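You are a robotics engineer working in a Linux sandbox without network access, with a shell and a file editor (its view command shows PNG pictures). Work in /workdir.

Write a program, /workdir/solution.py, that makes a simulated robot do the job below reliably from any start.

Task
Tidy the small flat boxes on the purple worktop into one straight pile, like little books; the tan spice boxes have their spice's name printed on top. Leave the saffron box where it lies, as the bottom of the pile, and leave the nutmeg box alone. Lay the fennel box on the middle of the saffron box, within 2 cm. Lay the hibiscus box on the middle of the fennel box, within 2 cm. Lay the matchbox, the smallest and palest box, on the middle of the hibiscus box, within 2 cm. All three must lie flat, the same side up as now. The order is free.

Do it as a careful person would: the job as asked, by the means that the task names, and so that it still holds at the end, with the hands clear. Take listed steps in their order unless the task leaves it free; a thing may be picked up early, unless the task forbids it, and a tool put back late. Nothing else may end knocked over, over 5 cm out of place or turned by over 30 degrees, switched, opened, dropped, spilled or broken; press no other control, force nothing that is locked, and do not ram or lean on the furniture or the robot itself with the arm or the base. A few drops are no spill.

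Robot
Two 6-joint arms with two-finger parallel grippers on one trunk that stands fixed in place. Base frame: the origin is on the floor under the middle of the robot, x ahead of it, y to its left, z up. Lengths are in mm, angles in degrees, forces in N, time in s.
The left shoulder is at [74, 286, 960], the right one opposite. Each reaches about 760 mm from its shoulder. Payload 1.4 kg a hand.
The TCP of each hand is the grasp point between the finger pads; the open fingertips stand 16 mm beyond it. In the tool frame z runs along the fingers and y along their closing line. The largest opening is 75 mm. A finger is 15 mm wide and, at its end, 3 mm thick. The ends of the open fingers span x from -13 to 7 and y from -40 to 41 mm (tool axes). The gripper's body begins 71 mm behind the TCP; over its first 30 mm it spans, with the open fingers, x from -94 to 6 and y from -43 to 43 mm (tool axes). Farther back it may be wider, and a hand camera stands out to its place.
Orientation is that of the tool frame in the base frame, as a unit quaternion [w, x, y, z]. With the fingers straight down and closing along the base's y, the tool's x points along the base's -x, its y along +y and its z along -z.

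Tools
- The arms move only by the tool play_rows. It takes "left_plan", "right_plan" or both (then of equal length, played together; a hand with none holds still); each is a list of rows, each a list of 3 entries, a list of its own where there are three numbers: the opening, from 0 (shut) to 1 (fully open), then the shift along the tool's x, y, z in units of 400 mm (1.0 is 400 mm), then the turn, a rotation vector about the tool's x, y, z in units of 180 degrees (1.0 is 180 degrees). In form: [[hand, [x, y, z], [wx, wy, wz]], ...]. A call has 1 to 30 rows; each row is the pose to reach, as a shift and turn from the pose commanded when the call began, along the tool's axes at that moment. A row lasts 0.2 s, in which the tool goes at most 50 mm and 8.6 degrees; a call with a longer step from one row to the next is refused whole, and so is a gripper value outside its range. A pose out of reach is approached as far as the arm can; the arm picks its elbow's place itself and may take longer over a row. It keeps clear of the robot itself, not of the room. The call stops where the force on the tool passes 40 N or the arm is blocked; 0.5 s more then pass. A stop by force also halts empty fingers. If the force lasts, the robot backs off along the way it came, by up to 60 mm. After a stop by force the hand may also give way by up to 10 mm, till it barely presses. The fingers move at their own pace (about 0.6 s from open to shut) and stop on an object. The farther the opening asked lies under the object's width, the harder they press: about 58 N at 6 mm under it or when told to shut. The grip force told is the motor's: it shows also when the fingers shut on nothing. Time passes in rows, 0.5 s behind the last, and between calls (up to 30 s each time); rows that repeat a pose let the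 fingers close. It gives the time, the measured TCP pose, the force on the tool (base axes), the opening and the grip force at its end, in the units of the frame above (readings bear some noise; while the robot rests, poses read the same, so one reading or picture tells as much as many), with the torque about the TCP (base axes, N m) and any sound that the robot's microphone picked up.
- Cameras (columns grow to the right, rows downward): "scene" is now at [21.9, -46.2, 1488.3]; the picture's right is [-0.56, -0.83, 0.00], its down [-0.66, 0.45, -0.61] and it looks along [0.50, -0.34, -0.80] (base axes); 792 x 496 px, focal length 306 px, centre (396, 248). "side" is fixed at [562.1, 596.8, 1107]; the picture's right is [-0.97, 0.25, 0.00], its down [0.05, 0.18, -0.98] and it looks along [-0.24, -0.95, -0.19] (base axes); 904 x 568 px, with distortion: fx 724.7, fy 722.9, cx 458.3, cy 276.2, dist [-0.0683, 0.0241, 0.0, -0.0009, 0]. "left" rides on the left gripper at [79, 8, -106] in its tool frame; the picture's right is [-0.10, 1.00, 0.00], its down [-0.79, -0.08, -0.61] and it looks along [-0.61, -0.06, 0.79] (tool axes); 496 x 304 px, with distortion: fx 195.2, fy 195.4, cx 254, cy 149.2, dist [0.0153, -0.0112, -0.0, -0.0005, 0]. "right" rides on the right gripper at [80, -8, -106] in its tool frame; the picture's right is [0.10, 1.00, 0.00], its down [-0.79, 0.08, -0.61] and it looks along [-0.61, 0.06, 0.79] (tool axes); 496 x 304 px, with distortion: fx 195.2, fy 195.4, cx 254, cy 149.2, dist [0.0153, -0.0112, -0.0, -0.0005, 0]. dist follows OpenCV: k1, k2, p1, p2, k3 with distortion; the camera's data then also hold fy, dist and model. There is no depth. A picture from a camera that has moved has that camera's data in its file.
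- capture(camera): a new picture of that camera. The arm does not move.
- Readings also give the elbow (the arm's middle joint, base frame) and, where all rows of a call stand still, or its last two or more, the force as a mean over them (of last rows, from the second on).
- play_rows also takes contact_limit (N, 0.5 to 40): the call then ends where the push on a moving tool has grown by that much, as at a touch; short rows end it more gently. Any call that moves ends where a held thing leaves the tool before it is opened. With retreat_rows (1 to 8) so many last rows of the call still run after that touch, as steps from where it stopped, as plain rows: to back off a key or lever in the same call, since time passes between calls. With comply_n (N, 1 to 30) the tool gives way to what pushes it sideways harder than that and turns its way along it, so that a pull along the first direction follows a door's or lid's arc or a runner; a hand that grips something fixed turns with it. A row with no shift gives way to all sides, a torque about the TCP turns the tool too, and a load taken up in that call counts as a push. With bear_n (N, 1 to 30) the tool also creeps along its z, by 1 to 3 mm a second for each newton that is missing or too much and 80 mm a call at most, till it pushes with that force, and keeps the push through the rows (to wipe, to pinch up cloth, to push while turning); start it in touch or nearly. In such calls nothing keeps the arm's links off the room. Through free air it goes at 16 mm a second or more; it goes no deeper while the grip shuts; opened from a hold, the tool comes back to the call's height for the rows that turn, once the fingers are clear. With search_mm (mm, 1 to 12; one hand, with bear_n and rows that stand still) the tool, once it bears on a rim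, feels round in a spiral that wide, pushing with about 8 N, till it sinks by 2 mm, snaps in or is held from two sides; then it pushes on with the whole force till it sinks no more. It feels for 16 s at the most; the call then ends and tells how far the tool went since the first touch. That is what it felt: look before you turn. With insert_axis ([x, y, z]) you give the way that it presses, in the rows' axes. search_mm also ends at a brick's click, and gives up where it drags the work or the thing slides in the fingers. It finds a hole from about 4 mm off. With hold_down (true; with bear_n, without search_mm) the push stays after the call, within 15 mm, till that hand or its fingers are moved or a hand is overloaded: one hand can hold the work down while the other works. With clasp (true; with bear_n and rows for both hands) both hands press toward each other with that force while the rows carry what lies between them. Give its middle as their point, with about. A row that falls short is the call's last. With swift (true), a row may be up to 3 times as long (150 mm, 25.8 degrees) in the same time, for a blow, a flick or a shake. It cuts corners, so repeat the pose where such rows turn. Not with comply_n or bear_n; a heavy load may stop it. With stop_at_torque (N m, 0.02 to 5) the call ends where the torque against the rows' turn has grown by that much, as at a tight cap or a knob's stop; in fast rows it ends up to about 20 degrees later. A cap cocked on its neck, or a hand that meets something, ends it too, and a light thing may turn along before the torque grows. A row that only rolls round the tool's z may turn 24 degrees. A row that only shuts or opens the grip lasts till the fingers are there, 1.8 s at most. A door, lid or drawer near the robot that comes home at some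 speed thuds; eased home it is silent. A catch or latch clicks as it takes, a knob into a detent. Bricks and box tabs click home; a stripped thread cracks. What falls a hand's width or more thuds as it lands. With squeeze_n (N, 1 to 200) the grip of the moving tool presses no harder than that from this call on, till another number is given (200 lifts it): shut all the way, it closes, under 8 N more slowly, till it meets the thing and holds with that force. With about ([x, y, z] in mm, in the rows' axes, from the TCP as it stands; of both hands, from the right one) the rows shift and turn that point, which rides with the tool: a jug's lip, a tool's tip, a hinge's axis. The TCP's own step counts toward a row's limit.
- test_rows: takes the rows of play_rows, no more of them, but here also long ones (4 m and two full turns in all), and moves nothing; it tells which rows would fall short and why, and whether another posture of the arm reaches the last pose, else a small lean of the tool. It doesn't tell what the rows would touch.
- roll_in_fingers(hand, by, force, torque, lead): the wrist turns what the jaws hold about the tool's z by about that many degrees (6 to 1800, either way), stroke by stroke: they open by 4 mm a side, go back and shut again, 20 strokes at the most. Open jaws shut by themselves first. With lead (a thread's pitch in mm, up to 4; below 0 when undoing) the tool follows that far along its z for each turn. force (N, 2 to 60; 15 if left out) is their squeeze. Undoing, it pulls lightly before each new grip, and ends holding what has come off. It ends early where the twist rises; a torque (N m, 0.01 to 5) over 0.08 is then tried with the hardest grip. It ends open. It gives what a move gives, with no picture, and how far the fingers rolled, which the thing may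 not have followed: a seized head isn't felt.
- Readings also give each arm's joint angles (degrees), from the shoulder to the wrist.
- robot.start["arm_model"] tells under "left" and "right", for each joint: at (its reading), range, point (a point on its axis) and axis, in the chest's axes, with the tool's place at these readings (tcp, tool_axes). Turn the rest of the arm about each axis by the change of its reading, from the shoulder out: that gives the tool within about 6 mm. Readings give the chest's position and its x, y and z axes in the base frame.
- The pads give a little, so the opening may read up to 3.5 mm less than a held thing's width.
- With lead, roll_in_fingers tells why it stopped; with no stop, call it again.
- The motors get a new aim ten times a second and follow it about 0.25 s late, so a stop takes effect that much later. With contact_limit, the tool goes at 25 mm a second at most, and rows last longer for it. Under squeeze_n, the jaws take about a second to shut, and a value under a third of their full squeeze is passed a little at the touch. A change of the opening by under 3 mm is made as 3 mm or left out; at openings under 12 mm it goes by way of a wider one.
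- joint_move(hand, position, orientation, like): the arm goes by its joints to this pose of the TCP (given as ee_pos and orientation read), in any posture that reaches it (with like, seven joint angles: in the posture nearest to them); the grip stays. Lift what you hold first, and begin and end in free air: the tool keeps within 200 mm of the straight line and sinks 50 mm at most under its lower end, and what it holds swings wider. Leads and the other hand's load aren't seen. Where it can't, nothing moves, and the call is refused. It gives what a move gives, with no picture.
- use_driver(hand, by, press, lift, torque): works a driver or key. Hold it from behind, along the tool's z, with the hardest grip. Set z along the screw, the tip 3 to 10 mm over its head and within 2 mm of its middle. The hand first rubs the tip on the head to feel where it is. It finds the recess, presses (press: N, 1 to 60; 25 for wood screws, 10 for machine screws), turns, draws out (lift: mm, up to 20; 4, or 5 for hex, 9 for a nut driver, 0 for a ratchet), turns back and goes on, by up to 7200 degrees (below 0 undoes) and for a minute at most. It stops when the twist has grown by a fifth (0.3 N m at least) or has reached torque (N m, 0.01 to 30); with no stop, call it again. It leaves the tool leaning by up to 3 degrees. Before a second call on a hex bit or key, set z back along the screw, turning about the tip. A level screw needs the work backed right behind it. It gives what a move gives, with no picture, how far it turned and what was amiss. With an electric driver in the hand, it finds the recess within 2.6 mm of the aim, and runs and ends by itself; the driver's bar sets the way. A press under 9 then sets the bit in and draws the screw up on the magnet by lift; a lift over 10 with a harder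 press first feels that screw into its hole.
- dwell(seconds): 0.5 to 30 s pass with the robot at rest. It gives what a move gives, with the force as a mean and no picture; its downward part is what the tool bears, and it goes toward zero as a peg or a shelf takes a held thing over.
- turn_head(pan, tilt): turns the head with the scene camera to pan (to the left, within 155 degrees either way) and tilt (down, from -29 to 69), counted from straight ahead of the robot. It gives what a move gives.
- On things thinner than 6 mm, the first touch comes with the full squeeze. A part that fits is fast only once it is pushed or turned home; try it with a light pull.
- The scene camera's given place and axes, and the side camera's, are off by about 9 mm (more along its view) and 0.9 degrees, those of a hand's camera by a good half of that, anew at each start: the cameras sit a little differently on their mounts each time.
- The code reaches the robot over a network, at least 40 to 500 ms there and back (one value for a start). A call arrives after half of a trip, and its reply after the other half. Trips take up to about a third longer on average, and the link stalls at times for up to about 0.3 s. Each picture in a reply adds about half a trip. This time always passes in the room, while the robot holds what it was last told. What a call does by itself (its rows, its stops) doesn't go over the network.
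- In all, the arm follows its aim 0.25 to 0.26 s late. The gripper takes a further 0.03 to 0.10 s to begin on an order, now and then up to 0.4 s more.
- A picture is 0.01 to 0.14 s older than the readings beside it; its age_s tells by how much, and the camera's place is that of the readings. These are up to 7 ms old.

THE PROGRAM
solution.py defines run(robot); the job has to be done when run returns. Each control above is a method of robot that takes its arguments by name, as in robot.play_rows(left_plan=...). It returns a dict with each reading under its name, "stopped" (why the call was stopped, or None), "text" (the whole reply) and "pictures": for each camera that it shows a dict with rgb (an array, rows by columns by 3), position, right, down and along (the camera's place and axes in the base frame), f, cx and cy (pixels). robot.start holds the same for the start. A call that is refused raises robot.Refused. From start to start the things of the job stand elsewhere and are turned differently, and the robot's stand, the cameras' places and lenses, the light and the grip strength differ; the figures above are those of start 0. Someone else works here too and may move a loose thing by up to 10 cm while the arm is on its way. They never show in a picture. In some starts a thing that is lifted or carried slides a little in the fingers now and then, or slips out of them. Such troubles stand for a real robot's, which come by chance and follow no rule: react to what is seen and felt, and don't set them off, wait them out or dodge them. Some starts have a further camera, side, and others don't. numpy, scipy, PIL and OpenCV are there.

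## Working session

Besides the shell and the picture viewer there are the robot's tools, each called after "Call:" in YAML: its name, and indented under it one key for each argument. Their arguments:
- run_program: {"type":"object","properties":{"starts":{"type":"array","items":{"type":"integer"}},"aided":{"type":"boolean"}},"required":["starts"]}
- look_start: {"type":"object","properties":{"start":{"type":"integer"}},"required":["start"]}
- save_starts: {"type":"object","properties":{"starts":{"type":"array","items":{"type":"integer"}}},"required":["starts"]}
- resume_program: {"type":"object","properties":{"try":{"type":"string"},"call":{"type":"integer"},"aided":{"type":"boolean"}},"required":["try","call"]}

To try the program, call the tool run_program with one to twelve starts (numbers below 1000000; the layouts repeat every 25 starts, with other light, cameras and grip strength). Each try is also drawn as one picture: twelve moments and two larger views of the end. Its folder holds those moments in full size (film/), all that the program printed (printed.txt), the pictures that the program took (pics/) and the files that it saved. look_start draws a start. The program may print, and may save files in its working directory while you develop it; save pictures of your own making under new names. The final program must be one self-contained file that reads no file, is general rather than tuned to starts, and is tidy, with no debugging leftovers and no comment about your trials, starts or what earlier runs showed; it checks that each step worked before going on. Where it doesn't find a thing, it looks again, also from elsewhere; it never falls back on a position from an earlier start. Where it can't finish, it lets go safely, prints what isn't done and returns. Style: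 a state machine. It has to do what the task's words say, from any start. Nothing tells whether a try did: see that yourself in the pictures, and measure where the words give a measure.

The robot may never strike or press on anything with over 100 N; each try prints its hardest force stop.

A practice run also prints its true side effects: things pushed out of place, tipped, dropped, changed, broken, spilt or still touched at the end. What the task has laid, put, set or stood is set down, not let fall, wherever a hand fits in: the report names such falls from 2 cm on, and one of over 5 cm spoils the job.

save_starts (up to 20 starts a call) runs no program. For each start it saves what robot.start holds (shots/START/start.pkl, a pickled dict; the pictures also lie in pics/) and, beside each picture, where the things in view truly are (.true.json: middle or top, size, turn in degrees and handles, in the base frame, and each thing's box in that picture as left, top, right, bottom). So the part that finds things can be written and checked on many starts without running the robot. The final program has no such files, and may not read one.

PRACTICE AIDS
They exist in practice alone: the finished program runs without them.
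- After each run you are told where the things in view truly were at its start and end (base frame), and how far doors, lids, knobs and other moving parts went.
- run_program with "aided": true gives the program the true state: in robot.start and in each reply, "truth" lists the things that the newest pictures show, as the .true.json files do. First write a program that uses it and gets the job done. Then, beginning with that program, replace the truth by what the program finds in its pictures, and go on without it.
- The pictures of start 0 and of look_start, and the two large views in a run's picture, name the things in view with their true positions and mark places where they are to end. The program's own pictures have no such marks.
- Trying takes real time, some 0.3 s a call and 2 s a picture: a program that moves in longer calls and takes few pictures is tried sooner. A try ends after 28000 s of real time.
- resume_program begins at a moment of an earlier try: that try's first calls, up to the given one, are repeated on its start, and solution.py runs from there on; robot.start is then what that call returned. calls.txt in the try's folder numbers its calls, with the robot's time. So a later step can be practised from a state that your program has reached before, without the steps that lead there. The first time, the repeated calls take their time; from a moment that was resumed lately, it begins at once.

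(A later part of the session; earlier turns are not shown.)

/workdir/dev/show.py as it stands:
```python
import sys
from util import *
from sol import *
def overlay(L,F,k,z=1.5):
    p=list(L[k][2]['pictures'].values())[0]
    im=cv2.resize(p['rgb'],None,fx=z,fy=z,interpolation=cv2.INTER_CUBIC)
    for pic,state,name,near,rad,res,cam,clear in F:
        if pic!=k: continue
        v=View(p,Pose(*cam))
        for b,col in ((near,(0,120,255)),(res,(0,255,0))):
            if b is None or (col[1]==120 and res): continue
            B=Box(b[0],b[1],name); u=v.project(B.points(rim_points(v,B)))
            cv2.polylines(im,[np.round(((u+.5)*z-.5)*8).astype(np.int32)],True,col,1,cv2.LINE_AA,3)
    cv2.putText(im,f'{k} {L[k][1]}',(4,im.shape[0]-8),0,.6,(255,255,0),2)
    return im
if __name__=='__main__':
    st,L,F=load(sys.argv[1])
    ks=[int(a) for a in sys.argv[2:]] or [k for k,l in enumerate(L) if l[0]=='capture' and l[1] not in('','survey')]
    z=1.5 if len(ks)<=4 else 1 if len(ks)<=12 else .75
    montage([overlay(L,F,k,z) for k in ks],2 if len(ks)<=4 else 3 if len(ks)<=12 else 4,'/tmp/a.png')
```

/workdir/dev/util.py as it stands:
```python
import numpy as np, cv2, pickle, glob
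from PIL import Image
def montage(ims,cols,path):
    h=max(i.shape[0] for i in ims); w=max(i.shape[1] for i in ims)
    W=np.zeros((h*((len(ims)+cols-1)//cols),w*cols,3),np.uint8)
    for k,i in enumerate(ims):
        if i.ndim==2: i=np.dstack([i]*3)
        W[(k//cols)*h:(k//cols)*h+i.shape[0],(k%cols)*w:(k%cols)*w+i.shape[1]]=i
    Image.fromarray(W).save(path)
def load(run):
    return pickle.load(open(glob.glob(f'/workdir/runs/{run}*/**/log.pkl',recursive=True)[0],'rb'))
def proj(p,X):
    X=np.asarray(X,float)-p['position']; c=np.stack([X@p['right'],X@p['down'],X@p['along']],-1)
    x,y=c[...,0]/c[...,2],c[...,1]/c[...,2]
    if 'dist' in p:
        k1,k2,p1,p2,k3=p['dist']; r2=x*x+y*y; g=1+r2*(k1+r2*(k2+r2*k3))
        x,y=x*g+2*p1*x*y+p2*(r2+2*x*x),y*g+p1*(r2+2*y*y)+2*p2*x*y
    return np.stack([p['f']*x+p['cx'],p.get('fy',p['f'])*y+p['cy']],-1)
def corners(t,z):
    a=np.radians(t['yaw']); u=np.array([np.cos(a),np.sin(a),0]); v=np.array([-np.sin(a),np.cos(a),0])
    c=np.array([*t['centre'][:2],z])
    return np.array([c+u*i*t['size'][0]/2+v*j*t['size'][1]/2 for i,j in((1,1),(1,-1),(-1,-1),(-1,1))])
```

```bash
cd /workdir/dev; cat parts/e_job.py
```

```text
# ----------------------------------------------------------------------------------------- the job

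HEAD_POSES = ((0, 52), (0, 62), (20, 50), (-20, 50))         # pan and tilt
SWEEP = [(x, y) for y in (360, 120, -120, -360) for x in (400, 540)]
ANY_TURN = range(0, 180, 5)
SQUEEZE = 30.0                           # N
PRESS = 14.0                             # how far under a box's top the soft arm aims to drag it
MOST_APPROACHES, MOST_SETBACKS, MOST_LOOKOUTS, MOST_VAIN_SEARCHES = 40, 12, 3, 2


class State(Enum):
    SURVEY = auto()                      # park the arms and find the boxes with the head camera
    CHOOSE = auto()                      # check how the pile lies and plan the next move
    SEARCH = auto()                      # look for a missing box with the hand cameras
    APPROACH = auto()                    # hover over the box and measure it with the hand camera
    DRAG = auto()                        # drag a box clear that lies too close to another for a grip
    GRIP = auto()
    LIFT = auto()
    CARRY = auto()
    AIM = auto()                         # measure the pile and the load in one picture
    SET_DOWN = auto()
    RELEASE = auto()
    RECOVER = auto()                     # decide how to go on after a setback
    PUT_BACK = auto()                    # set the load down where it came from
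    GIVE_UP = auto()
    DONE = auto()


class Job:
    """The state machine: each state is the method of its name, which gives the next state."""

    def __init__(self, robot):
        self.robot = robot
        self.arms = [Arm(robot, side) for side in SIDES]
        self.overview = self.plan = self.view = self.correction_at_grip = None
        self.boxes = {}                  # the boxes by name, as last seen
        self.lies_on = {}                # the name of each piled box's support
        self.sighted = set()             # the boxes seen since the last move
        self.missing = None              # the name of the box to search for
        self.task = None                 # the names of the box to move and of its support
        self.lookouts = []               # from where the support has been looked for with this load
        self.approved = []               # the pile from the top down, as it lay when it was found right
        self.detours = dict.fromkeys(PILE, 0)
        self.piled = 0                   # how many boxes are known to lie right on the saffron box
        self.head_doubt = 40             # how far the head camera may be thought to misplace a box
        self.approaches = self.setbacks = self.vain_searches = 0

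    def run(self):
        state = State.SURVEY
        while state is not State.DONE:
            try:
                state = getattr(self, state.name.lower())()
            except Exception as trouble:             # whatever it is, a load has to be put down safely
                print(f"{state.name}: {trouble}")
                self.setbacks += 1
                state = State.RECOVER if self.setbacks <= MOST_SETBACKS else State.GIVE_UP

    # What is known of the boxes.

    def under(self, name):
        """The names of the boxes under this one, from the top down."""
        return [self.lies_on[name]] + self.under(self.lies_on[name]) if name in self.lies_on else []

    def uncovered(self, names):
        return [name for name in names if name not in self.lies_on.values()]

    def topmost(self, name):
        return next(top for top in self.uncovered(NAMES) if top == name or name in self.under(top))

    def other_boxes(self):
        return [box for box in self.boxes.values() if box.name != self.plan.box.name]

    def take_in(self, overview):
        """Bring the places of the boxes, and which lies on which, in line with the head's picture."""
        def apart(name, place, level):
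            return overview.at_level(overview.boxes[name], level).apart(place)

        def stays(name):
            return name in overview.boxes and apart(name, self.boxes[name], len(self.under(name))) < 40

        covered = {name for name in self.lies_on.values() if name in overview.boxes and stays(self.topmost(name))
                   and (stays(name) or overview.boxes[name].score < 0.8)}
        self.sighted = set(overview.boxes) - covered
        self.lies_on = {name: lower for name, lower in self.lies_on.items() if lower not in self.sighted}
        for name in PILE[1:]:            # a box that has slipped may have fallen on another
            for lower in self.uncovered(sorted(set(self.boxes) - self.sighted)):
                if name in self.sighted and apart(name, self.boxes[lower], len(self.under(lower)) + 1) < 55:
                    self.lies_on.setdefault(name, lower)
        for name in sorted(self.sighted):
            self.boxes[name] = overview.at_level(overview.boxes[name], len(self.under(name)))

    def note(self, seen, last=None):
        """Note where a hand camera has found a box, allowing for the hand's own error; those under it go along."""
        under = self.under(seen.name)
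        if seen.tilt < 12:
            place = last if last and seen.apart(last) < 25 else seen
            seen = flat_box(seen.name, place.position, len(under), seen.yaw)
        for lower in under:
            self.boxes[lower] = self.boxes[lower].shifted((seen.position - self.boxes[seen.name].position) * [1, 1, 0])
        self.boxes[seen.name] = seen
        self.sighted.add(seen.name)
        return seen

    def lies_right(self, name):
        """Measure in the head's picture how the pile's top lies on the rest; a second try may be less neat."""
        top, under = self.boxes[name], self.under(name)
        if self.approved and self.approved[0].name == name and self.approved[0].apart(top) < 4:
            self.boxes.update(zip(under, self.approved[1:]))
            return True
        others = [box for box in self.boxes.values() if box.name not in [name] + under]
        hidden, misfit = self.overview.fit_under(top, [self.boxes[lower] for lower in under], others)
        self.boxes.update(zip(under, hidden))
        print(f"The {name} lies {top.apart(hidden[0]):.0f} mm from the middle of the {under[0]}.")
        leeway = 1.5 * min(self.detours[name], 2)
        right = top.apart(hidden[0]) < 14 + leeway and misfit < 14 + 2 * leeway
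        self.approved = [top] + hidden if right else []
        return right

    # Steps that several states share.

    def replan(self):
        name, support = self.task
        self.plan = plan_move(self.arms, self.boxes[name], self.boxes.get(support), self.boxes.values(),
                              self.overview.worktop, detour_cost=4 * (1 + self.detours[name]) ** 2)

    def hover(self, arm, pose):
        """Bring one hand there, with the other out of its way, and look."""
        for other in self.arms:
            if other is not arm:
                other.park()
        arm.travel(pose, self.boxes.values())
        return arm.look(calibrate=True)

    def locate(self, view, box, radius):
        """Find the box with the hand camera, and learn from it where the hand truly is."""
        arm = self.plan.arm
        expected = arm.hand.inverse @ box
        seen = find_box(view, expected, radius)
        if not seen:
            return None
        if seen.axes[:, 0] @ expected.axes[:, 0] < 0:
            seen = seen.reversed
        measured = arm.hand @ seen
        if (measured.apart(box) > radius or abs(measured.position[2] - box.position[2]) > 24
                or angle_between(measured.axes, box.axes) > 10):
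            return measured              # it is the box that lies otherwise than was thought
        arm.correct(box @ seen.inverse)
        return box

    def steer(self, height, sideways, upward):
        """Bring the hand to that height over the planned grip, within the two tolerances."""
        arm, box, goal = self.plan.arm, self.plan.box, self.plan.pick.raised(height)
        for _ in range(8):
            before = arm.reading.position[2]
            arm.move_to(goal)
            if self.locate(arm.look(), box, 15) is not box:
                raise Setback(f"the {box.name} is no longer where it was")
            miss = arm.hand.points(FINGERTIP[None])[0] - goal.points(FINGERTIP[None])[0]
            stalled = arm.reading.position[2] > max(before - 1.5, arm.aim.position[2] + 20)
            if (abs(miss @ goal.axes[:, 1]) < sideways and -upward - 2 < miss[2] < upward + 2 * stalled
                    and np.linalg.norm(miss[:2]) < 7 and abs(wrap(arm.hand.yaw - goal.yaw)) < 3):
                return
            if stalled:
                break
        raise Setback(f"the fingers do not get round the {box.name}")

    def gripping(self):
        return self.plan.arm.opening == 0 and abs(self.plan.arm.width - self.plan.width) < 7

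    def check_load(self):
        if not self.gripping():
            raise Setback(f"the {self.plan.box.name} is no longer in the grip")
        self.view = self.plan.arm.look()

    def place_pose(self):
        plan = self.plan
        poses, costs = place_poses(plan.arm, plan.goal, plan.arm.held.inverse[None], plan.width, self.other_boxes())
        if costs[0] >= BEYOND:
            raise Setback(f"the place for the {plan.box.name} is out of reach with this grip")
        return poses[0]

    # The states.

    def survey(self):
        self.plan, overviews = None, []
        for arm in self.arms:
            arm.park()
        for pan, tilt in HEAD_POSES:
            self.robot.turn_head(pan=pan, tilt=tilt)
            picture = self.robot.capture(camera="scene")["pictures"]["scene"]
            overviews.append(Overview(picture, "matchbox" in self.lies_on))
            if set(self.uncovered(NAMES)) <= set(overviews[-1].boxes):
                break
        self.overview = max(overviews, key=lambda overview: len(overview.boxes))
        self.take_in(self.overview)
        return State.CHOOSE

    def choose(self):
        self.piled = max(k for k, name in enumerate(PILE) if self.under(name)[::-1] == list(PILE[:k]))
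        needed = PILE[self.piled:self.piled + 2]
        for name in needed:
            self.missing = self.topmost(name)
            if self.missing not in self.sighted:
                return State.SEARCH
        blockers = [self.topmost(name) for name in needed if self.topmost(name) != name]
        if blockers:
            self.task = blockers[0], None
        elif self.piled and not self.lies_right(needed[0]):
            print(f"The {needed[0]} is laid anew.")
            self.piled -= 1
            self.task = needed[0], None
        elif len(needed) == 1:
            print("The pile is done.")
            return State.DONE
        else:
            self.task = needed[1], needed[0]
        self.replan()
        return State.APPROACH

    def search(self):
        name, last = self.missing, self.boxes.get(self.missing)
        spots = [flat_box(name, np.array([x, y, 0.0]), 0, 0) for x, y in SWEEP]
        for spot in ([last] if last else []) + spots:
            arm = min(self.arms, key=lambda arm: abs(arm.base[1] - spot.position[1]))
            axes = turn("z", bearing(spot.position - arm.base)) @ turn("y", -25) @ FINGERS_DOWN
            view = self.hover(arm, Pose(spot.position - 130 * axes[:, 2], axes))
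            guesses = [(spot, 170)]
            if spot is last:             # it may have fallen against another box, and lean on it
                guesses += [(Box(spot.position + 12 * UP, heading @ turn("x", 35), name), 60)
                            for heading in turn("z", range(0, 360, 45))]
            for guess, radius in guesses:
                seen = find_box(view, arm.hand.inverse @ guess, radius, ANY_TURN)
                if seen and seen.score > 0.85 and seen.rim > 0.5:
                    self.note(arm.hand @ seen, last)
                    return State.CHOOSE
        print(f"The {name} is not to be seen lying face up.")
        self.vain_searches += 1
        return State.SURVEY if self.vain_searches < MOST_VAIN_SEARCHES else State.GIVE_UP

    def approach(self):
        self.approaches += 1
        if self.approaches > MOST_APPROACHES:
            return State.GIVE_UP
        arm, name, hovered = self.plan.arm, self.plan.box.name, self.plan.pick
        view = self.hover(arm, hovered.raised(55))
        box = self.locate(view, self.boxes[name], self.head_doubt + 15)
        if not box or np.linalg.norm(arm.correction.position) > self.head_doubt:
            self.head_doubt = min(self.head_doubt + 15, 70)          # unless the box was moved, the head errs
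            raise Setback(f"the {name} is not where it was seen")
        as_expected, self.boxes[name] = box is self.plan.box, box
        self.replan()
        if not as_expected or self.plan.arm is not arm or angle_between(self.plan.pick.axes, hovered.axes) > 20:
            return State.APPROACH
        return State.GRIP if self.plan.cost < BEYOND else State.DRAG

    def drag(self):
        self.plan = plan = plan_drag(self.arms, self.plan.box, self.other_boxes(), self.overview.worktop)
        arm, box = plan.arm, plan.box
        if self.locate(self.hover(arm, plan.pick.raised(45)), box, 55) is not box:
            raise Setback(f"the {box.name} is no longer where it was")
        arm.set_opening(plan.width + PLAY)
        self.steer(height=12.0, sideways=4.0, upward=4.0)
        if not arm.touch(plan.pick):
            raise Setback(f"the fingers do not come to rest on the {box.name}")
        end = arm.hand.shifted((plan.goal.position - box.position) * [1, 1, 0])
        arm.move_to(arm.hand.raised(-PRESS))
        arm.move_to(end)
        arm.slacken()
        arm.withdraw()
        self.boxes[box.name] = plan.goal
        return State.SURVEY

    def grip(self):
        arm, box = self.plan.arm, self.plan.box
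        arm.set_opening(self.plan.width + PLAY)
        arm.move_to(self.plan.pick.raised(35), 2 * SLOW)
        self.steer(height=2 * box.half[2] + 4, sideways=2.0, upward=4.0)
        self.steer(height=0.0, sideways=5.0, upward=1.8)
        arm.slacken()                    # or the hand may jump as the fingers shut
        arm.set_opening(0.0, squeeze_n=SQUEEZE)
        if not self.gripping():
            raise Setback(f"the fingers have not closed on the {box.name}")
        arm.held, self.lookouts, self.correction_at_grip = arm.hand.inverse @ box, [], arm.correction
        return State.LIFT

    def lift(self):
        self.plan.arm.rise(30)
        self.check_load()
        return State.CARRY

    def carry(self):
        arm, support, place = self.plan.arm, self.plan.support, self.place_pose()
        if not support:
            arm.travel(place.raised(25), self.other_boxes())
            return State.SET_DOWN
        if len(self.lookouts) == MOST_LOOKOUTS:
            raise Setback(f"the {support.name} is not where it was seen")
        self.lookouts.append(lookout(arm, self.view, place, support, self.other_boxes(), self.lookouts))
        arm.travel(self.lookouts[-1], self.other_boxes())
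        return State.AIM

    def aim(self):
        arm, support = self.plan.arm, self.plan.support
        self.check_load()
        height = arm.hand.position[2]
        if self.locate(self.view, support, 45) is support:
            arm.correct(arm.hand.raised(min(height + 6 - arm.hand.position[2], 0)))      # rather stay too high
            arm.travel(self.place_pose().raised(22), self.other_boxes())
            return State.SET_DOWN
        seen = find_box(self.view, arm.hand.inverse @ support, 130, ANY_TURN)
        if seen:
            support = self.note(arm.hand @ seen)
            self.plan = replace(self.plan, support=support, goal=box_on(arm.held.name, support))
        return State.CARRY

    def set_down(self):
        arm = self.plan.arm
        self.check_load()
        place = self.place_pose()
        for height in (14, 10, 8):
            arm.move_to(place.raised(height))
            if arm.hand.apart(place) < 1.5 and arm.hand.position[2] < place.position[2] + 14:
                break
        if not arm.touch(place):
            raise Setback(f"the {arm.held.name} does not come to rest where it should")
        return State.RELEASE

    def release(self):
        arm, support, goal = self.plan.arm, self.plan.support, self.plan.goal
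        arm.set_opening(self.plan.width + PLAY)
        if arm.width < self.plan.width + PLAY / 2:
            raise Setback("the fingers have not opened")
        arm.held, self.boxes[goal.name] = None, goal
        if support:
            self.lies_on[goal.name] = support.name
        elif goal is not self.plan.box:
            self.lies_on.pop(goal.name, None)
            self.detours[goal.name] += 1
        arm.rise(45)
        arm.set_opening(FULL_OPENING)
        return State.SURVEY

    def recover(self):
        if not self.plan:
            return State.SURVEY
        arm = self.plan.arm
        arm.set_opening(arm.opening)
        arm.shunned.append(arm.hand)
        if arm.held and self.gripping():
            if self.plan.goal is not self.plan.box:
                return State.PUT_BACK
            arm.lower_load()             # even putting it back has failed
            return State.RELEASE
        if arm.held:
            lost = arm.hand @ arm.held
            self.boxes[lost.name] = flat_box(lost.name, lost.position, 0, lost.yaw)
            self.lies_on.pop(lost.name, None)
        arm.withdraw()
        arm.correction = replace(arm.correction, position=np.zeros(3))
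        return State.SURVEY

    def put_back(self):
        """The load may hang askew, so it travels higher; it levels itself as it comes down."""
        arm, pick = self.plan.arm, self.plan.pick
        self.plan = replace(self.plan, goal=self.plan.box, support=None)
        arm.rise(20)
        arm.correction = self.correction_at_grip
        arm.travel(pick.raised(40), self.other_boxes(), spare=20.0)
        arm.move_to(pick.raised(14))
        arm.touch(pick)
        return State.RELEASE

    def give_up(self):
        for arm in self.arms:
            for step in (arm.lower_load, arm.withdraw, arm.park):
                try:
                    step()
                except Exception as trouble:         # the other steps are still worth trying
                    print(f"GIVE_UP: {trouble}")
        for name, support in list(zip(PILE[1:], PILE))[self.piled:]:
            print(f"Not done: the {name} is not known to lie on the {support}.")
        return State.DONE


def run(robot):
    Job(robot).run()
```

```bash
cd /workdir/dev; cat parts/c_arm.py; cat build.sh; cat brief.sh
```

```text
# ---------------------------------------------------------------------------------------- the arms

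ARM_BASE = np.array([60.0, 300.0, 960.0])            # the left arm's first axis, at shoulder height
SHOULDER, UPPER_ARM, FOREARM, FOREARM_BEND, WRIST_LINK = 20.0, 264.0, 252.2, 13.8, 74.0
WRIST = np.array([-44.0, 0.0, -166.3])               # in tool axes
LEAST_MARGIN = 4.0
MOST_LAG = 32.0                          # the joints' friction alone never holds the hand so far off its aim
FAST, STEADY, SLOW = 40.0, 25.0, 8.0                 # mm per row


def hand_points(opening):
    """The points of the hand that could touch something, in tool axes."""
    finger = np.vstack([FINGER_OUTLINE[:3], FINGER_BACK]) + [0, opening / 2, 0]
    return mirrored(np.vstack([finger, HOUSING]))


class Arm:
    """One arm with its camera.

    aim is the pose commanded, reading the pose that the motors tell, and hand the true pose among
    the boxes: the reading with the correction that the hand camera last measured.
    """

    def __init__(self, robot, side):
        self.robot, self.side = robot, side
        self.base = ARM_BASE * [1, SIDES[side], 1]
        self.rest = Pose(np.array([250.0, 440.0 * SIDES[side], 1000.0]),
                         turn("z", 30 * SIDES[side]) @ FINGERS_DOWN)
        self.read(robot.start)
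        self.aim, self.opening = self.reading, FULL_OPENING
        self.correction = Pose(np.zeros(3), np.eye(3))
        picture = self.capture()
        self.nominal_mount = self.reading.inverse @ camera_pose(picture)
        self.mount, self.mount_fit = calibrate_mount(picture, self.nominal_mount)
        self.held = None                 # the box between the fingers, in tool axes
        self.shunned = []                # the poses of the hand in which a step has failed

    def read(self, reply):
        w, x, y, z = reply[self.side + "_orientation"]
        self.reading = Pose(np.array(reply[self.side + "_ee_pos"], float),
                            Rotation.from_quat([x, y, z, w]).as_matrix())
        self.width = reply[self.side + "_grip_width"]

    @property
    def hand(self):
        return Pose(self.reading.position + self.correction.position, self.correction.axes @ self.reading.axes)

    def correct(self, hand):
        self.correction = Pose(hand.position - self.reading.position, upright(hand.axes @ self.reading.axes.T))

    def capture(self):
        return self.robot.capture(camera=self.side)["pictures"][self.side]

    def look(self, calibrate=False):
        """A new view in tool axes, with the hand masked; a load is measured anew and masked too."""
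        picture = self.capture()
        self.reading = camera_pose(picture) @ self.nominal_mount.inverse
        if calibrate:
            mount, fit = calibrate_mount(picture, self.nominal_mount)
            if fit >= self.mount_fit:
                self.mount, self.mount_fit = mount, fit
        view, spread = View(picture, self.mount), [0, self.width / 2, 0]
        if self.held:
            load = find_load(view, self.held)
            if not load:
                raise Setback(f"the {self.held.name} has turned in the grip")
            self.held = load
            view.hide(load.corners)
        for finger in np.split(mirrored(np.vstack([FINGER_OUTLINE, FINGER_ROOT]) + spread), 2):
            view.hide(finger)
        view.hide(mirrored(FINGER_ROOT + spread))
        return view

    # Reach.

    def command_for(self, poses):
        """What to command for these true poses, if the arm trails its aim as it does now."""
        return Pose(poses.position + self.aim.position - self.hand.position,
                    self.aim.axes @ self.hand.axes.T @ poses.axes)

    def margins(self, commands):
        """How far inside the arm's reach and the wrist's roll the commands lie; a degree counts 2 mm."""
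        wrist = commands.position + commands.axes @ WRIST - self.base
        axes = turn("z", -bearing(wrist)) @ commands.axes
        pitch = np.arctan2(axes[..., 0, 2], -axes[..., 2, 2])
        out = np.hypot(wrist[..., 0], wrist[..., 1]) - SHOULDER - WRIST_LINK * np.sin(pitch)
        up = wrist[..., 2] + WRIST_LINK * np.cos(pitch)
        span = np.hypot(out, up)
        forearm = np.arctan2(up, out) - np.arccos(
            np.clip((FOREARM ** 2 + span ** 2 - UPPER_ARM ** 2) / (2 * FOREARM * span), -1, 1))
        bend = 90 - FOREARM_BEND + np.degrees(forearm - pitch)
        roll = np.arccos(np.clip(-axes[..., 0, 0] * np.cos(pitch) - axes[..., 2, 0] * np.sin(pitch), -1, 1))
        return np.minimum(UPPER_ARM + FOREARM - span, 2 * (89 - np.abs(bend))), 2 * (118 - np.degrees(roll))

    def eased(self, commands):
        """An array of commands, each drawn in and tipped outward as far as the arm's reach needs."""
        ease = np.arange(0, 30, 0.25)[:, None]
        outward = turn("z", bearing(commands.position + commands.axes @ WRIST - self.base))
        options = Pose(commands.position - 3 * ease[..., None] * outward[..., 0],
                       outward @ turn("y", -ease) @ np.swapaxes(outward, -1, -2) @ commands.axes)
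        reach = np.minimum(self.margins(options)[0], LEAST_MARGIN)
        return options[reach.argmax(axis=0), np.arange(reach.shape[1])]

    # Moves.

    def play(self, poses, **options):
        steps = self.aim.inverse @ poses
        rows = [[float(self.opening / FULL_OPENING), (shift / 400).tolist(), (spin / 180).tolist()]
                for shift, spin in zip(steps.position, rotation_vector(steps.axes))]
        reply = self.robot.play_rows(**{self.side + "_plan": rows}, **options)
        self.read(reply)
        self.aim = self.reading if reply["stopped"] else poses[-1]
        if reply["stopped"]:
            raise Setback(f"the {self.side} arm was stopped: {reply['stopped']}")

    def set_opening(self, opening, **options):
        self.opening = min(opening, FULL_OPENING)
        self.play(self.aim[None], **options)

    def follow(self, commands, pace):
        """Go through an array of commands, starting and stopping gently."""
        positions = np.vstack([self.aim.position, commands.position])
        axes = np.concatenate([self.aim.axes[None], commands.axes])
        way = np.append(0, np.cumsum(1e-3 + np.maximum(np.linalg.norm(np.diff(positions, axis=0), axis=1) / pace,
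                                                       angle_between(axes[1:], axes[:-1]) / 8)))
        turns, calls = Slerp(way, Rotation.from_matrix(axes)), int(np.ceil(way[-1] / 19))
        count = int(np.ceil(np.pi / 2 * way[-1] / calls))
        for call in range(calls):
            stops = (call + (1 - np.cos(np.pi * np.arange(1, count + 1) / count)) / 2) / calls * way[-1]
            self.play(Pose(np.column_stack([np.interp(stops, way, p) for p in positions.T]),
                           turns(np.minimum(stops, way[-1])).as_matrix()))

    def move_to(self, pose, pace=SLOW):
        self.follow(self.eased(self.command_for(pose)[None]), pace)
        if np.linalg.norm(self.reading.position - self.aim.position) > MOST_LAG:
            self.slacken()
            raise Setback(f"the {self.side} hand is held up on its way")

    def slacken(self):
        """Stop pressing: aim at where the hand is."""
        self.follow(self.reading.raised([1.0]), SLOW)

    def rise(self, height):
        """Go straight up; a second move makes up for what the joints' friction has swallowed."""
        goal = self.hand.raised(height)
        self.follow(self.eased(self.command_for(self.hand.raised(np.linspace(0, height, 8)))), 2 * SLOW)
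        if self.hand.position[2] < goal.position[2] - 5:
            self.move_to(goal)

    def touch(self, goal):
        """Sink in short steps till the hand stalls, then stop pressing; tells if that was near the goal.

        The joints' friction alone can hold the hand a centimetre or two over its aim.
        """
        while self.hand.position[2] > goal.position[2] - 20:
            before, step = self.reading.position[2], goal.position - self.hand.position
            step = np.clip(step * [0.7, 0.7, 1], [-3, -3, -10], [3, 3, -4])
            self.follow(self.eased(self.aim.shifted(step[None])), SLOW)
            lag = self.reading.position[2] - self.aim.position[2]
            arrived = self.hand.position[2] < goal.position[2] + 8
            if self.reading.position[2] > before - 1.5 and lag > (11 if arrived else MOST_LAG - 4):
                self.slacken()
                return arrived
        return False

    def lower_load(self):
        """Let the load down right where it is, onto whatever is there."""
        if self.held and self.width > 10:
            self.touch(self.hand.raised(WORKTOP_Z - (self.hand @ self.held).corners[:, 2].min()))

    def withdraw(self):
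        """Let go and lift the hand clear; fingers that are shut on nothing open only up there."""
        self.held = None
        if self.width > 10 and self.opening == 0:
            self.set_opening(self.width + 12)
        self.rise(np.clip(WORKTOP_Z + 110 - self.hand.position[2], 5, 80))
        self.set_opening(FULL_OPENING)

    def polar(self, pose):
        offset = pose.position - self.base
        heading, roll, pitch = Rotation.from_matrix(pose.axes @ FINGERS_DOWN).as_euler("ZXY", degrees=True)
        return np.array([np.hypot(*offset[:2]), bearing(offset), offset[2],
                         wrap(heading - bearing(offset)), roll, pitch])

    def travel(self, goal, boxes, spare=0.0):
        """Swing to the goal round the arm's base, with some height to spare over the boxes; a load is kept low."""
        radius, azimuth, height, heading, roll, pitch = np.linspace(self.polar(self.hand), self.polar(goal), 41).T
        path = Pose(self.base + turn("z", azimuth)[..., 0] * radius[:, None],
                    turn("z", azimuth + heading) @ turn("x", roll) @ turn("y", pitch) @ FINGERS_DOWN)
        commands = self.command_for(path.raised(height))
        end, own = self.eased(commands[-1:]), hand_points(self.width)
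        if self.held:
            own = np.vstack([own, self.held.corners])
        for _ in range(2):
            points = self.eased(commands).points(own) + self.hand.position - self.aim.position
            floor = WORKTOP_Z + (LAYER + 20 if self.held else 4 * LAYER + 20)
            for box in boxes:
                floor = np.maximum(floor, box.top + 22 - 0.25 * np.maximum(box.distance(points) - 60, 0))
            commands = commands.raised(np.maximum(floor + spare - points[..., 2], 0).max(axis=1))
        commands = self.eased(commands)
        self.follow(Pose(np.vstack([commands.position, end.position]), np.concatenate([commands.axes, end.axes])),
                    STEADY if self.held else FAST)

    def park(self):
        if np.linalg.norm(self.reading.position - self.rest.position) > 60:
            self.travel(self.rest, [])


#!/bin/bash
cd /workdir/dev
python3 - "$@" <<'PY'
import glob,sys
s=''.join(open(f).read() for f in sorted(glob.glob('parts/[a-z]_*.py'))).replace('@LETTERING@',open('parts/lettering.txt').read())
open('sol.py','w').write(s)
if 'dbg' in sys.argv: open('../solution.py','w').write(s+open('dbg_tail.py').read())
if 'final' in sys.argv: open('../solution.py','w').write(s)
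PY
#!/bin/bash
# brief.sh RUN [max lines]
grep -E "^[A-Z]|PLAN|overhang|TRUTH|NONE|Error|File" $(find /workdir/runs/$1 -name trace.txt) | cut -c1-210 | head -${2:-60}
```

```bash
cd /workdir/dev; cat parts/b_vision.py
```

```text
# ------------------------------------------------------------------------------------------ vision

def camera_pose(picture):
    axes = np.column_stack([picture["right"], picture["down"], picture["along"]])
    return Pose(np.array(picture["position"], float), upright(axes))


def sample(image, pixels):
    pixels = np.asarray(pixels, np.float32)
    values = cv2.remap(image, pixels.reshape(-1, pixels.shape[-2], 2), None, cv2.INTER_LINEAR,
                       borderMode=cv2.BORDER_REPLICATE)
    return values.reshape(pixels.shape[:-1])


def blurred(image, sigma):
    return cv2.GaussianBlur(image, (0, 0), sigma) if sigma else image


def morphed(image, operation, size):
    return cv2.morphologyEx(image, operation, np.ones((size, size)))


class View:
    """A picture with the pose of its camera, and a mask of what is known to stand in the way."""

    def __init__(self, picture, camera):
        self.camera = camera
        self.focal = np.array([picture["f"], picture.get("fy", picture["f"])])
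        self.middle = np.array([picture["cx"], picture["cy"]])
        self.distortion = picture.get("dist", np.zeros(5))
        self.red, self.green, self.blue = cv2.split(picture["rgb"].astype(np.float32))
        self.tan = blurred(self.green - self.blue, 0.6)      # positive on a box, negative on purple
        self.pale = np.minimum(self.green, self.blue)        # highest on the matchbox
        self.clear = np.zeros_like(self.green)
        self.clear[2:-2, 2:-2] = 1

    def project(self, points):
        own = (points - self.camera.position) @ self.camera.axes
        x, y = (own[..., i] / np.maximum(own[..., 2], 1.0) for i in (0, 1))
        k1, k2, p1, p2, k3 = self.distortion
        r2 = np.minimum(x * x + y * y, 3.0)
        radial = 1 + r2 * (k1 + r2 * (k2 + r2 * k3))
        return self.middle + self.focal * np.stack(
            [x * (radial + 2 * p1 * y) + p2 * (r2 + 2 * x * x),
             y * (radial + 2 * p2 * x) + p1 * (r2 + 2 * y * y)], axis=-1)

    def on_plane(self, pixels, height):
        """The points at that height which the pixels show, for a lens without distortion."""
        rays = np.insert((pixels - self.middle) / self.focal, 2, 1.0, axis=-1) @ self.camera.axes.T
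        return self.camera.position + rays * (height - self.camera.position[2]) / rays[..., 2:]

    def silhouette(self, points):
        """A mask of the points' convex hull."""
        mask = np.zeros(self.green.shape, np.uint8)
        pixels = np.clip(self.project(points), -2000, 2000)
        cv2.fillConvexPoly(mask, cv2.convexHull(np.round(pixels * 8).astype(np.int32)), 1, shift=3)
        return mask

    def hide(self, points):
        self.clear[morphed(self.silhouette(points), cv2.MORPH_DILATE, 5) > 0] = 0

    def sees(self, pixels):
        return sample(self.clear, pixels) > 0.99


def find_edges(image, pixels, normals, reach):
    """Along each normal, the place where the image falls most steeply, and by how much."""
    steps = np.arange(-reach - 1, reach + 1.01, 0.5)
    lines = pixels[:, None] + steps[:, None] * normals[:, None]
    across = normals[:, None, ::-1] * [1, -1]
    profile = sum(sample(image, lines + k * across) for k in (-0.7, 0, 0.7)) / 3
    fall = profile[:, :-4] - profile[:, 4:]
    best = fall[:, 1:-1].argmax(axis=1) + 1
    before, peak, after = (fall[np.arange(len(best)), best + k] for k in (-1, 0, 1))
    finer = np.clip(0.5 * (before - after) / np.minimum(before - 2 * peak + after, -1e-6), -1, 1)
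    return pixels + (steps[best + 2] + 0.5 * finer)[:, None] * normals, peak


def pose_slopes(view, points, pivot):
    """How the points' pixels move as they turn about the pivot and shift: (points, 2, 6)."""
    moves = [np.cross(np.radians(e), points - pivot) for e in np.eye(3)] + list(np.eye(3))
    pixels = view.project(points)
    return np.stack([(view.project(points + 0.01 * move) - pixels) / 0.01 for move in moves], axis=-1)


def calibrate_mount(picture, nominal):
    """The hand camera's pose in tool axes, fitted to the open fingers, and what share of their outline fits."""
    counts = (10, 10, 3, 4, 14)
    sides = np.diff(FINGER_OUTLINE, axis=0)
    points = np.vstack([start + np.outer((np.arange(n) + 0.5) / n, side)
                        for start, side, n in zip(FINGER_OUTLINE, sides, counts)])
    points = mirrored(points + [0, FULL_OPENING / 2, 0])
    tangents = np.repeat(sides / np.linalg.norm(sides, axis=1)[:, None], counts, axis=0)
    tangents = np.vstack([tangents, tangents * [-1, 1, -1]])
    view, prior, error = View(picture, nominal), np.diag([0.4] * 3 + [0.004] * 3), np.zeros(6)
    dark_grey = -blurred(np.minimum(np.abs(view.red - view.green) + np.maximum(view.green - 110, 0), 45), 0.5)
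    for reach in (18, 14, 10, 7, 4, 3, 2.5, 2.5):
        pixels = view.project(points)
        normals = (view.project(points + tangents) - pixels)[:, ::-1] * [-1, 1]
        normals /= np.linalg.norm(normals, axis=1)[:, None]
        edges, strength = find_edges(dark_grey, pixels, normals, reach)
        for _ in range(3):
            miss = np.sum((view.project(points) - edges) * normals, axis=1)
            slopes = -np.einsum("nk,nkj->nj", normals, pose_slopes(view, points, view.camera.position))
            weights = (strength > 8) / (1 + (miss / (reach / 4)) ** 2)
            error -= np.linalg.solve(slopes.T * weights @ slopes + prior,
                                     slopes.T @ (weights * miss) + prior @ error)
            view.camera = Pose(nominal.position + error[3:], rotation(error[:3]) @ nominal.axes)
    return view.camera, np.mean((np.abs(miss) < 1) & (strength > 8))


def rim_points(view, box, count=80):
    """Points round a spice box's silhouette or round the matchbox's top, in the box's own axes."""
    eye = box.inverse @ view.camera
    if box.name == "matchbox":
        points = CUBE[1::2] * box.half
    else:
        balls = CUBE * (box.half - SPICE_ROUNDING)
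        first = np.cross(balls - eye.position, [0.3, 0.9, 0.1])
        second = np.cross(balls - eye.position, first)
        first, second = (v / np.linalg.norm(v, axis=1)[:, None] for v in (first, second))
        points = np.vstack([balls + SPICE_ROUNDING * (np.cos(a) * first + np.sin(a) * second)
                            for a in np.radians(np.arange(0, 360, 15))])
    own = eye.inverse.points(points)
    flat = own[:, :2] / np.maximum(own[:, 2:], 1.0)
    hull = cv2.convexHull((flat * 200).astype(np.float32), returnPoints=False).ravel()
    hull = np.append(hull, hull[0])
    way = np.append(0, np.cumsum(np.linalg.norm(np.diff(flat[hull], axis=0), axis=1)))
    stops = np.linspace(0, way[-1], count, endpoint=False)
    return np.column_stack([np.interp(stops, way, points[hull, k]) for k in range(3)])


def word_ink(name, x, y, blur):
    """The ink of a box's word at places on its top, blurred by (along, across) mm."""
    word = cv2.GaussianBlur(np.pad(WORDS[name], 40), (0, 0), sigmaX=blur[0] * WORD_SCALE,
                            sigmaY=blur[1] * WORD_SCALE)
    middle = (np.array(word.shape[::-1]) - 1) / 2
    return sample(word, middle + WORD_SCALE * np.stack([x, -y], axis=-1))


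class WordFit:
    """Compares a box's word, and the blank margin round it, with the picture, however unevenly it is lit."""

    def __init__(self, view, box, blur):
        ends = view.project(box.points(np.eye(3) * [1, 1, 0] + UP * box.half[2]))
        scale = np.linalg.norm(ends[:2] - ends[2], axis=1) + 1e-3          # px per mm, along and across
        pitch = np.clip(0.8 / scale.max(), 1.0, 2.0)
        x, y = grid(*(np.linspace(-half, half, int(2 * half / pitch))
                      for half in ((23.5, 10) if box.name == "matchbox" else (33, 17))))
        ink, u, v = word_ink(box.name, x, y, np.clip(np.hypot(0.7, blur) / scale, 0.2, 8)), x / 30, y / 30
        self.view, self.image = view, blurred(view.green, blur)
        self.gradients = [cv2.Sobel(self.image, -1, *order, ksize=3) / 8 for order in ((1, 0), (0, 1))]
        self.label = np.column_stack([x, y, np.full_like(x, box.half[2])])
        self.shading = np.column_stack([ink, ink * u, ink * v, u ** 0, u, v, u * u, u * v, u ** 3])
        self.weight, self.trust = 3000 * min(scale.prod(), 1.0) / len(x), np.ones(len(x))
        self.seen = self.light = None

    def compare(self, box):
        """The misses, their slopes against the box's pose, and their weights."""
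        points = box.points(self.label)
        pixels = self.view.project(points)
        self.seen, self.light = self.view.sees(pixels), sample(self.image, pixels)
        weighted = self.shading.T * self.trust * self.seen
        solver = np.linalg.pinv(weighted @ self.shading) @ weighted
        levels = solver @ self.light
        contrast = max(-levels[0], 30.0)
        misses = (self.light - self.shading @ levels) / contrast
        slopes = np.einsum("kn,nkj->nj", [sample(gradient, pixels) for gradient in self.gradients],
                           pose_slopes(self.view, points, box.position)) / contrast
        self.trust = 1 / (1 + (misses / 0.25) ** 2)
        return misses, slopes - self.shading @ (solver @ slopes), self.weight * self.trust * self.seen

    def score(self):
        """The correlation of ink and darkness."""
        plain = self.shading[self.seen, 3:]
        light, ink = (values - plain @ np.linalg.lstsq(plain, values, rcond=None)[0]
                      for values in (self.light[self.seen], self.shading[self.seen, 0]))
        return -light @ ink / (np.linalg.norm(light) * np.linalg.norm(ink) + 1e-9)


class RimFit:
    """Compares a box's rim with the nearest edges in the picture."""

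    def __init__(self, view, box, blur, weight):
        self.view, self.blur, self.weight, self.rim = view, blur, weight, rim_points(view, box)
        pixels = view.project(box.points(self.rim))
        normals = (np.roll(pixels, -1, axis=0) - np.roll(pixels, 1, axis=0))[:, ::-1] * [1, -1]
        normals /= np.linalg.norm(normals, axis=1)[:, None] + 1e-9
        self.normals = normals * np.sign(np.sum(normals * (pixels - pixels.mean(axis=0))))
        face = view.pale if box.name == "matchbox" else view.tan + 0.15 * view.green
        self.edges, strength = find_edges(face, pixels, self.normals, 1.5 + 1.5 * blur)
        self.seen = view.sees(self.edges) & view.sees(self.edges + 2 * self.normals)
        self.found, self.misses = self.seen & (strength > 12), None

    def compare(self, box):
        """The misses, their slopes against the box's pose, and their weights."""
        points = box.points(self.rim)
        self.misses = np.sum((self.view.project(points) - self.edges) * self.normals, axis=1)
        slopes = np.einsum("nk,nkj->nj", self.normals, pose_slopes(self.view, points, box.position))
        return self.misses, slopes, self.weight * self.found / (1 + (self.misses / (0.4 + 0.5 * self.blur)) ** 2)

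    def score(self):
        """The share of the rim that lies on edges."""
        return np.sum(self.found & (np.abs(self.misses) < 1)) / max(self.seen.sum(), len(self.rim) / 2)


def fit_box(view, box, tilt_doubt, height_doubt, blurs=(2.0, 1.2, 0.6, 0.0), rim_weight=1.0):
    """Refine a box's pose on its word and its rim; the doubts say how far it may tip and rise."""
    normal, anchor = box.axes[:, 2], box.position
    prior = np.zeros((6, 6))
    prior[:3, :3] = (np.eye(3) - np.outer(normal, normal)) / tilt_doubt ** 2
    prior[3:, 3:] = np.outer(normal, normal) / height_doubt ** 2
    for blur in blurs:
        word, rim = WordFit(view, box, blur), RimFit(view, box, blur, rim_weight)
        for _ in range(3):
            misses, slopes, weights = map(np.concatenate, zip(word.compare(box), rim.compare(box)))
            if word.seen.mean() < 0.3:
                return replace(box, score=0.0, rim=0.0)
            strayed = np.append(np.degrees(np.cross(normal, box.axes[:, 2])), box.position - anchor)
            step = -np.linalg.solve(slopes.T * weights @ slopes + prior + 0.01 * np.eye(6),
                                    slopes.T @ (weights * misses) + prior @ strayed)
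            step /= max(1.0, np.abs(step).max() / 5)
            box = replace(box, position=box.position + step[3:], axes=rotation(step[:3]) @ box.axes)
    return replace(box, score=word.score(), rim=rim.score())


def search_boxes(view, names, near, radius, turns=range(0, 180, 5)):
    """Rough poses for the named boxes in the plane of near's top: the best few for either way round."""
    pitch = 2.0

    def window(length, width):
        return np.meshgrid(*(np.arange(-(v // pitch), v // pitch + 1) * pitch for v in (length, width)))

    def match(image, pattern):
        scores = cv2.matchTemplate(image.astype(np.float32), pattern.astype(np.float32), cv2.TM_CCOEFF_NORMED)
        return np.pad(scores, [(n // 2, n // 2) for n in pattern.shape], constant_values=-1)

    x, y = window(radius + 62, radius + 62)
    pixels = view.project(near.points(np.dstack([x, y, np.full_like(x, near.half[2])])))
    seen, light = view.sees(pixels), sample(view.green, pixels)
    speckle = np.random.default_rng(0).normal(0, 0.02, x.shape)       # keeps blank areas from matching
    tan = np.clip(sample(view.tan, pixels) / 20, 0, 1)
    pale = morphed(sample(view.pale, pixels), cv2.MORPH_CLOSE, 3) / 255
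    ink = (1 - light / (morphed(light, cv2.MORPH_CLOSE, 5) + 1)) * morphed(tan, cv2.MORPH_CLOSE, 5)
    ink = blurred(ink * seen, 0.5) + speckle
    faces = {False: np.where(seen, tan, 0.5) + speckle, True: np.where(seen, pale, 0.4) + speckle}

    shapes, words = {}, {}
    for name in names:
        small, half = name == "matchbox", replace(near, name=name).half
        u, v = window(half[0] + 8, half[1] + 8)
        shapes[small] = blurred(((np.abs(u) < half[0]) & (np.abs(v) < half[1])) * 1.0, 1.0)
        words[name] = word_ink(name, *window(half[0] - 5, 14 if small else 18), (1.5, 1.5))
    peaks, outside = [], np.hypot(x, y) > radius
    for spin in turn("z", turns):
        source = (np.dstack([x, y]) @ spin[:2, :2].T - x[0, 0]) / pitch
        shape_scores = {small: match(sample(faces[small], source), shapes[small]) for small in shapes}
        turned_ink = sample(ink, source)
        for name, flip in itertools.product(names, (1, -1)):
            scores = shape_scores[name == "matchbox"] + match(turned_ink, words[name][::flip, ::flip])
            scores[outside] = -1
            for k in zip(*np.nonzero((scores == morphed(scores, cv2.MORPH_DILATE, 21)) & (scores > 0.3))):
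                box = Box(spin @ [x[k], y[k], near.half[2]], spin * [flip, flip, 1], name, scores[k])
                peaks.append((box, flip))
    best = {}
    for box, flip in sorted(peaks, key=lambda peak: -peak[0].score):
        rivals = best.setdefault((box.name, flip), [])
        if len(rivals) < 1 + radius // 40 and all(box.apart(rival) > 25 for rival in rivals):
            rivals.append(box)
    return [near @ box.raised(-box.half[2]) for rivals in best.values() for box in rivals]


def find_box(view, near, radius, turns=range(-20, 21, 5)):
    """The box as a hand camera shows it within radius of where it is expected, or None.

    Where glare hides the word, the outline will do, but only close to the expected place.
    """
    def merit(box):
        moved = near.inverse @ box
        return box.score + box.rim - 0.25 * np.linalg.norm(moved.position) / radius - 0.01 * moved.tilt

    def best_fit(guesses):
        return max((fit_box(view, guess, tilt_doubt=6, height_doubt=15) for guess in guesses), key=merit)

    planes = [near.shifted(height * near.axes[:, 2]) for height in (0, -10, 10)]
    box = best_fit([near] + [rough for plane in planes
                             for rough in search_boxes(view, [near.name], plane, radius, turns)])
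    for _ in range(3):                   # the fit may have caught one letter off, or wrong way round
        if box.score + box.rim > 1.8:
            break
        shifts = np.vstack([np.outer((-10, -5, 5, 10), box.axes[:, 0]),
                            np.outer((-0.06, 0.06), box.position - view.camera.position)])
        other = best_fit([box.shifted(shift) for shift in shifts] + [box.reversed])
        if merit(other) < merit(box) + 0.02:
            break
        box = other
    outlined = box.rim > 0.85 or box.score + box.rim > 1.3
    return box if box.score > 0.85 or outlined and np.linalg.norm(box.position - near.position) < 40 else None


def find_load(view, held):
    """The box in the grip, or None. The pads may set it straight, and it may slide a little between them."""
    def merit(box):
        return box.score + box.rim - np.linalg.norm(box.position - held.position) / 25

    across = held.axes[:, np.abs(held.axes[1, :2]).argmax()]
    squaring = rotation(np.degrees(np.cross(across * np.sign(across[1]), [0, 1, 0])))
    straight = replace(held, position=held.position * [1, 0, 1], axes=squaring @ held.axes)
    fits = [fit_box(view, guess, tilt_doubt=6, height_doubt=15) for guess in (held, straight)]
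    box = max(fits + [find_box(view, straight, 25) or fits[0]], key=merit)
    return box if merit(box) > 0.85 else None


def white_balanced(picture):
    """The picture with its bright parts, which are mostly wall, brought to a standard grey."""
    rgb = picture["rgb"]
    bright = (rgb[..., 1] > np.percentile(rgb[..., 1], 65)) & (rgb.max(axis=-1) < 250)
    return {**picture, "rgb": rgb * 190.0 / rgb[bright].mean(axis=0)}


class Overview(View):
    """The head camera's picture: the worktop's outline and the boxes whose words can be read.

    The matchbox is told by its outline too, of which less shows on the pile than on the purple.
    """

    def __init__(self, picture, matchbox_piled):
        super().__init__(white_balanced(picture), camera_pose(picture))
        purple = (self.red - self.green > 12) & (self.tan < -6) & (self.red > self.blue - 10)
        count, labels, stats, _ = cv2.connectedComponentsWithStats(
            morphed(purple.astype(np.uint8), cv2.MORPH_OPEN, 3))
        if count < 2:
            raise Setback("the worktop is not in view")
        pixels = np.argwhere(labels == 1 + stats[1:, cv2.CC_STAT_AREA].argmax())[:, ::-1]
        hull = cv2.convexHull(pixels.astype(np.int32))[:, 0]
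        self.worktop = self.on_plane(hull, WORKTOP_Z)
        patches = self.silhouette(self.worktop) * (self.tan > 8) * (self.green > 50)
        self.patches = morphed(morphed(patches, cv2.MORPH_CLOSE, 3), cv2.MORPH_OPEN, 3)
        self.boxes = {}
        for box in sorted(self.candidates(), key=lambda box: -box.score - box.rim / 4):
            if box.name == "matchbox" and box.rim < (0.55 if matchbox_piled else 0.85):
                continue
            if all(box.name != other.name and box.apart(other) > 35 for other in self.boxes.values()):
                self.boxes[box.name] = box

    def candidates(self):
        count, labels, stats, _ = cv2.connectedComponentsWithStats(self.patches)
        for label in range(1, count):
            if 80 < stats[label, cv2.CC_STAT_AREA] < 8000:
                points = self.on_plane(np.argwhere(labels == label)[:, ::-1], WORKTOP_Z + LAYER)
                near = flat_box(PILE[0], points.mean(axis=0), 0, 0)
                radius = np.linalg.norm(points - near.position, axis=1).max() - 25
                for rough in search_boxes(self, NAMES, near, np.clip(radius, 12, 120)):
                    for level in {0, NAMES.index(rough.name) % len(PILE)}:
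                        box = fit_box(self, self.at_level(rough, level), tilt_doubt=0.05, height_doubt=0.05,
                                      blurs=(0.8, 0.4, 0.0), rim_weight=0.3 if rough.name == "matchbox" else 0.05)
                        if box.score + box.rim / 4 > 0.8:
                            yield replace(self.at_level(box, 0), score=box.score, rim=box.rim)

    def at_level(self, box, level):
        """Where a box that was seen lies, if so many others are under it."""
        pixel = self.project(box.position + UP * box.half[2])
        top = self.on_plane(pixel, WORKTOP_Z + level * LAYER + 2 * box.half[2])
        return flat_box(box.name, top, level, box.yaw)

    def fit_under(self, top, hidden, others):
        """Shift the boxes under a pile's top to fill the patch round it; also tells what misfit remains."""
        def cover(boxes):
            return np.max([self.silhouette(box.points(rim_points(self, box))) for box in boxes], axis=0)

        hidden = [box.shifted((top.position - hidden[0].position) * [1, 1, 0]) for box in hidden]
        known = np.max([self.silhouette(box.corners) for box in [top] + others], axis=0)
        evidence = (2 * self.patches.astype(np.float32) - 1) * (1 - known)
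        shifts = np.column_stack(grid(*[np.arange(-14, 14.1, 0.5)] * 2))
        votes = sample(evidence, np.argwhere(cover(hidden))[:, ::-1] + shifts[:, None]).sum(axis=1)
        middle, best = hidden[0].position, (votes - np.linalg.norm(shifts, axis=1)).argmax()
        shift = self.on_plane(self.project(middle) + shifts[best], middle[2]) - middle
        hidden = [box.shifted(shift) for box in hidden]

        model = cover([top] + hidden)
        labels = cv2.connectedComponents(self.patches | model)[1]
        patch = self.patches * (labels == labels[model > 0].max())
        strays = [(cv2.distanceTransform(1 - (mask | known), cv2.DIST_L2, 5) * within).max()
                  for mask, within in ((model, patch), (patch, model))]
        return hidden, max(strays) * (middle - self.camera.position) @ self.camera.axes[:, 2] / self.focal[0]
```

```bash
cd /workdir/dev; ./build.sh dbg; python3 show.py 032_start44 82 84 86; cat dbg_tail.py | head -120
```

```text
# ======================================================================== development logging only
import pickle, time, traceback
np.set_printoptions(precision=1, suppress=True, linewidth=220)
LOG, FINDS, NOW = [], [], {"state": "", "truth": {}, "clock": 0, "pic": -1}
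import builtins
TRACE = open("trace.txt", "w")
def print(*a):
    builtins.print(*a, file=TRACE)
    if str(a[0])[:1].isupper():
        builtins.print(f"[{len(LOG)}]", str(a[0])[:150])


class Logged:
    def __init__(self, robot):
        self.robot, self.start, self.Refused = robot, robot.start, robot.Refused

    def __getattr__(self, name):
        def call(**k):
            r = getattr(self.robot, name)(**k)
            LOG.append((name, NOW["state"], dict(r), k))
            NOW["clock"] = r.get("clock", NOW["clock"])
            if name == "capture":
                NOW["pic"] = len(LOG) - 1
            for t in r.get("truth", []) or []:
                if "size" in t:
                    old = NOW["truth"].get(t["name"])
                    if old and np.linalg.norm(np.subtract(old["centre"], t["centre"])) > 1.5 and (NOW["state"] not in ("lift", "carry", "aim", "set_down") or t["name"] != NOW.get("held")):
                        print("      TRUTH", t["name"], old["centre"], "->", t["centre"], "yaw", t["yaw"], "tilt", t["tilt"])
                    NOW["truth"][t["name"]] = t
            return r
        return call


def euler(R):
    e = Rotation.from_matrix(R @ FINGERS_DOWN).as_euler("ZXY", degrees=True)
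    return np.array([e[0], -e[2], e[1]])


_play = Arm.play
def play(self, poses, **o):
    try:
        _play(self, poses, **o)
    finally:
        r = LOG[-1][2]
        print(f"    {len(LOG):3} t{NOW['clock']:.0f} {self.side[0]} n{len(poses.position):2} hand", self.hand.position, euler(self.hand.axes),
              "lag", self.reading.position - self.aim.position, rotation_vector(self.reading.axes @ self.aim.axes.T),
              "m", np.array([m.min() for m in self.margins(poses)]), "w", self.width, "F", r.get(self.side + "_contact_force"), r.get("stopped") or "")
Arm.play = play

_find = find_box
def find_box(view, near, radius, *a, **k):
    b = _find(view, near, radius, *a, **k)
    FINDS.append((NOW["pic"], NOW["state"], near.name, (near.position, near.axes), radius, b and (b.position, b.axes, b.score),
                  (view.camera.position, view.camera.axes), np.packbits(view.clear > 0)))
    if b:
        d = near.inverse @ b
        print(f"      find {near.name[:4]} pic {NOW['pic']} score {b.score:.2f} rim {b.rim:.2f} in tool", b.position, "vs expected", d.position, f"yaw {wrap(d.yaw,180):.1f} tilt {d.tilt:.1f}")
    else:
        print(f"      find {near.name[:4]} pic {NOW['pic']} NONE r={radius}")
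    return b

_correct = Arm.correct
def correct(self, hand):
    _correct(self, hand)
    print("      corr", self.correction.position, rotation_vector(self.correction.axes), "hand", self.hand.position, euler(self.hand.axes),
          "mount", self.mount.position - self.nominal_mount.position)
Arm.correct = correct

_replan = Job.replan
def replan(self):
    _replan(self)
    p = self.plan
    g = p.box.inverse @ p.pick
    NOW["held"] = p.box.name
    print(f"  PLAN {p.box.name} {p.arm.side} cost {p.cost:.1f} w {p.width} pick", p.pick.position, euler(p.pick.axes), "in box", g.position, euler(g.axes),
          "->", p.support.name if p.support else "SPOT", p.goal.position, round(float(p.goal.yaw)))
Job.replan = replan

_over = Overview.fit_under
def fit_under(self, top, hidden, others):
    h, v = _over(self, top, hidden, others)
    T = NOW["truth"]
    true = np.subtract(T[top.name]["centre"], T[h[0].name]["centre"])[:2] if top.name in T and h[0].name in T else None
    print(f"  overhang {v:.1f} offset", (top.position - h[0].position)[:2], "true", true, "support moved", (h[0].position - hidden[0].position)[:2])
    return h, v
Overview.fit_under = fit_under

def wrap_state(name):
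    f = getattr(Job, name)
    def g(self):
        NOW["state"] = name
        print(f"== {name} t={NOW['clock']}")
        try:
            out = f(self)
        except Setback:
            raise
        except Exception:
            builtins.print("BUG", traceback.format_exc()[-500:])
            print(traceback.format_exc())
            raise
        if name == "survey":
            for b in self.boxes.values():
                print("  ", b.name, b.position, round(float(b.yaw), 1), b.name in self.overview.boxes and round(self.overview.boxes[b.name].score, 2))
        return out
    setattr(Job, name, g)
for s in State:
    if s is not State.DONE:
        wrap_state(s.name.lower())


def run(robot):
    job = None
    try:
        job = Job(Logged(robot))
        job.run()
    except Exception:
        builtins.print(traceback.format_exc()[-600:])
        print(traceback.format_exc())
```

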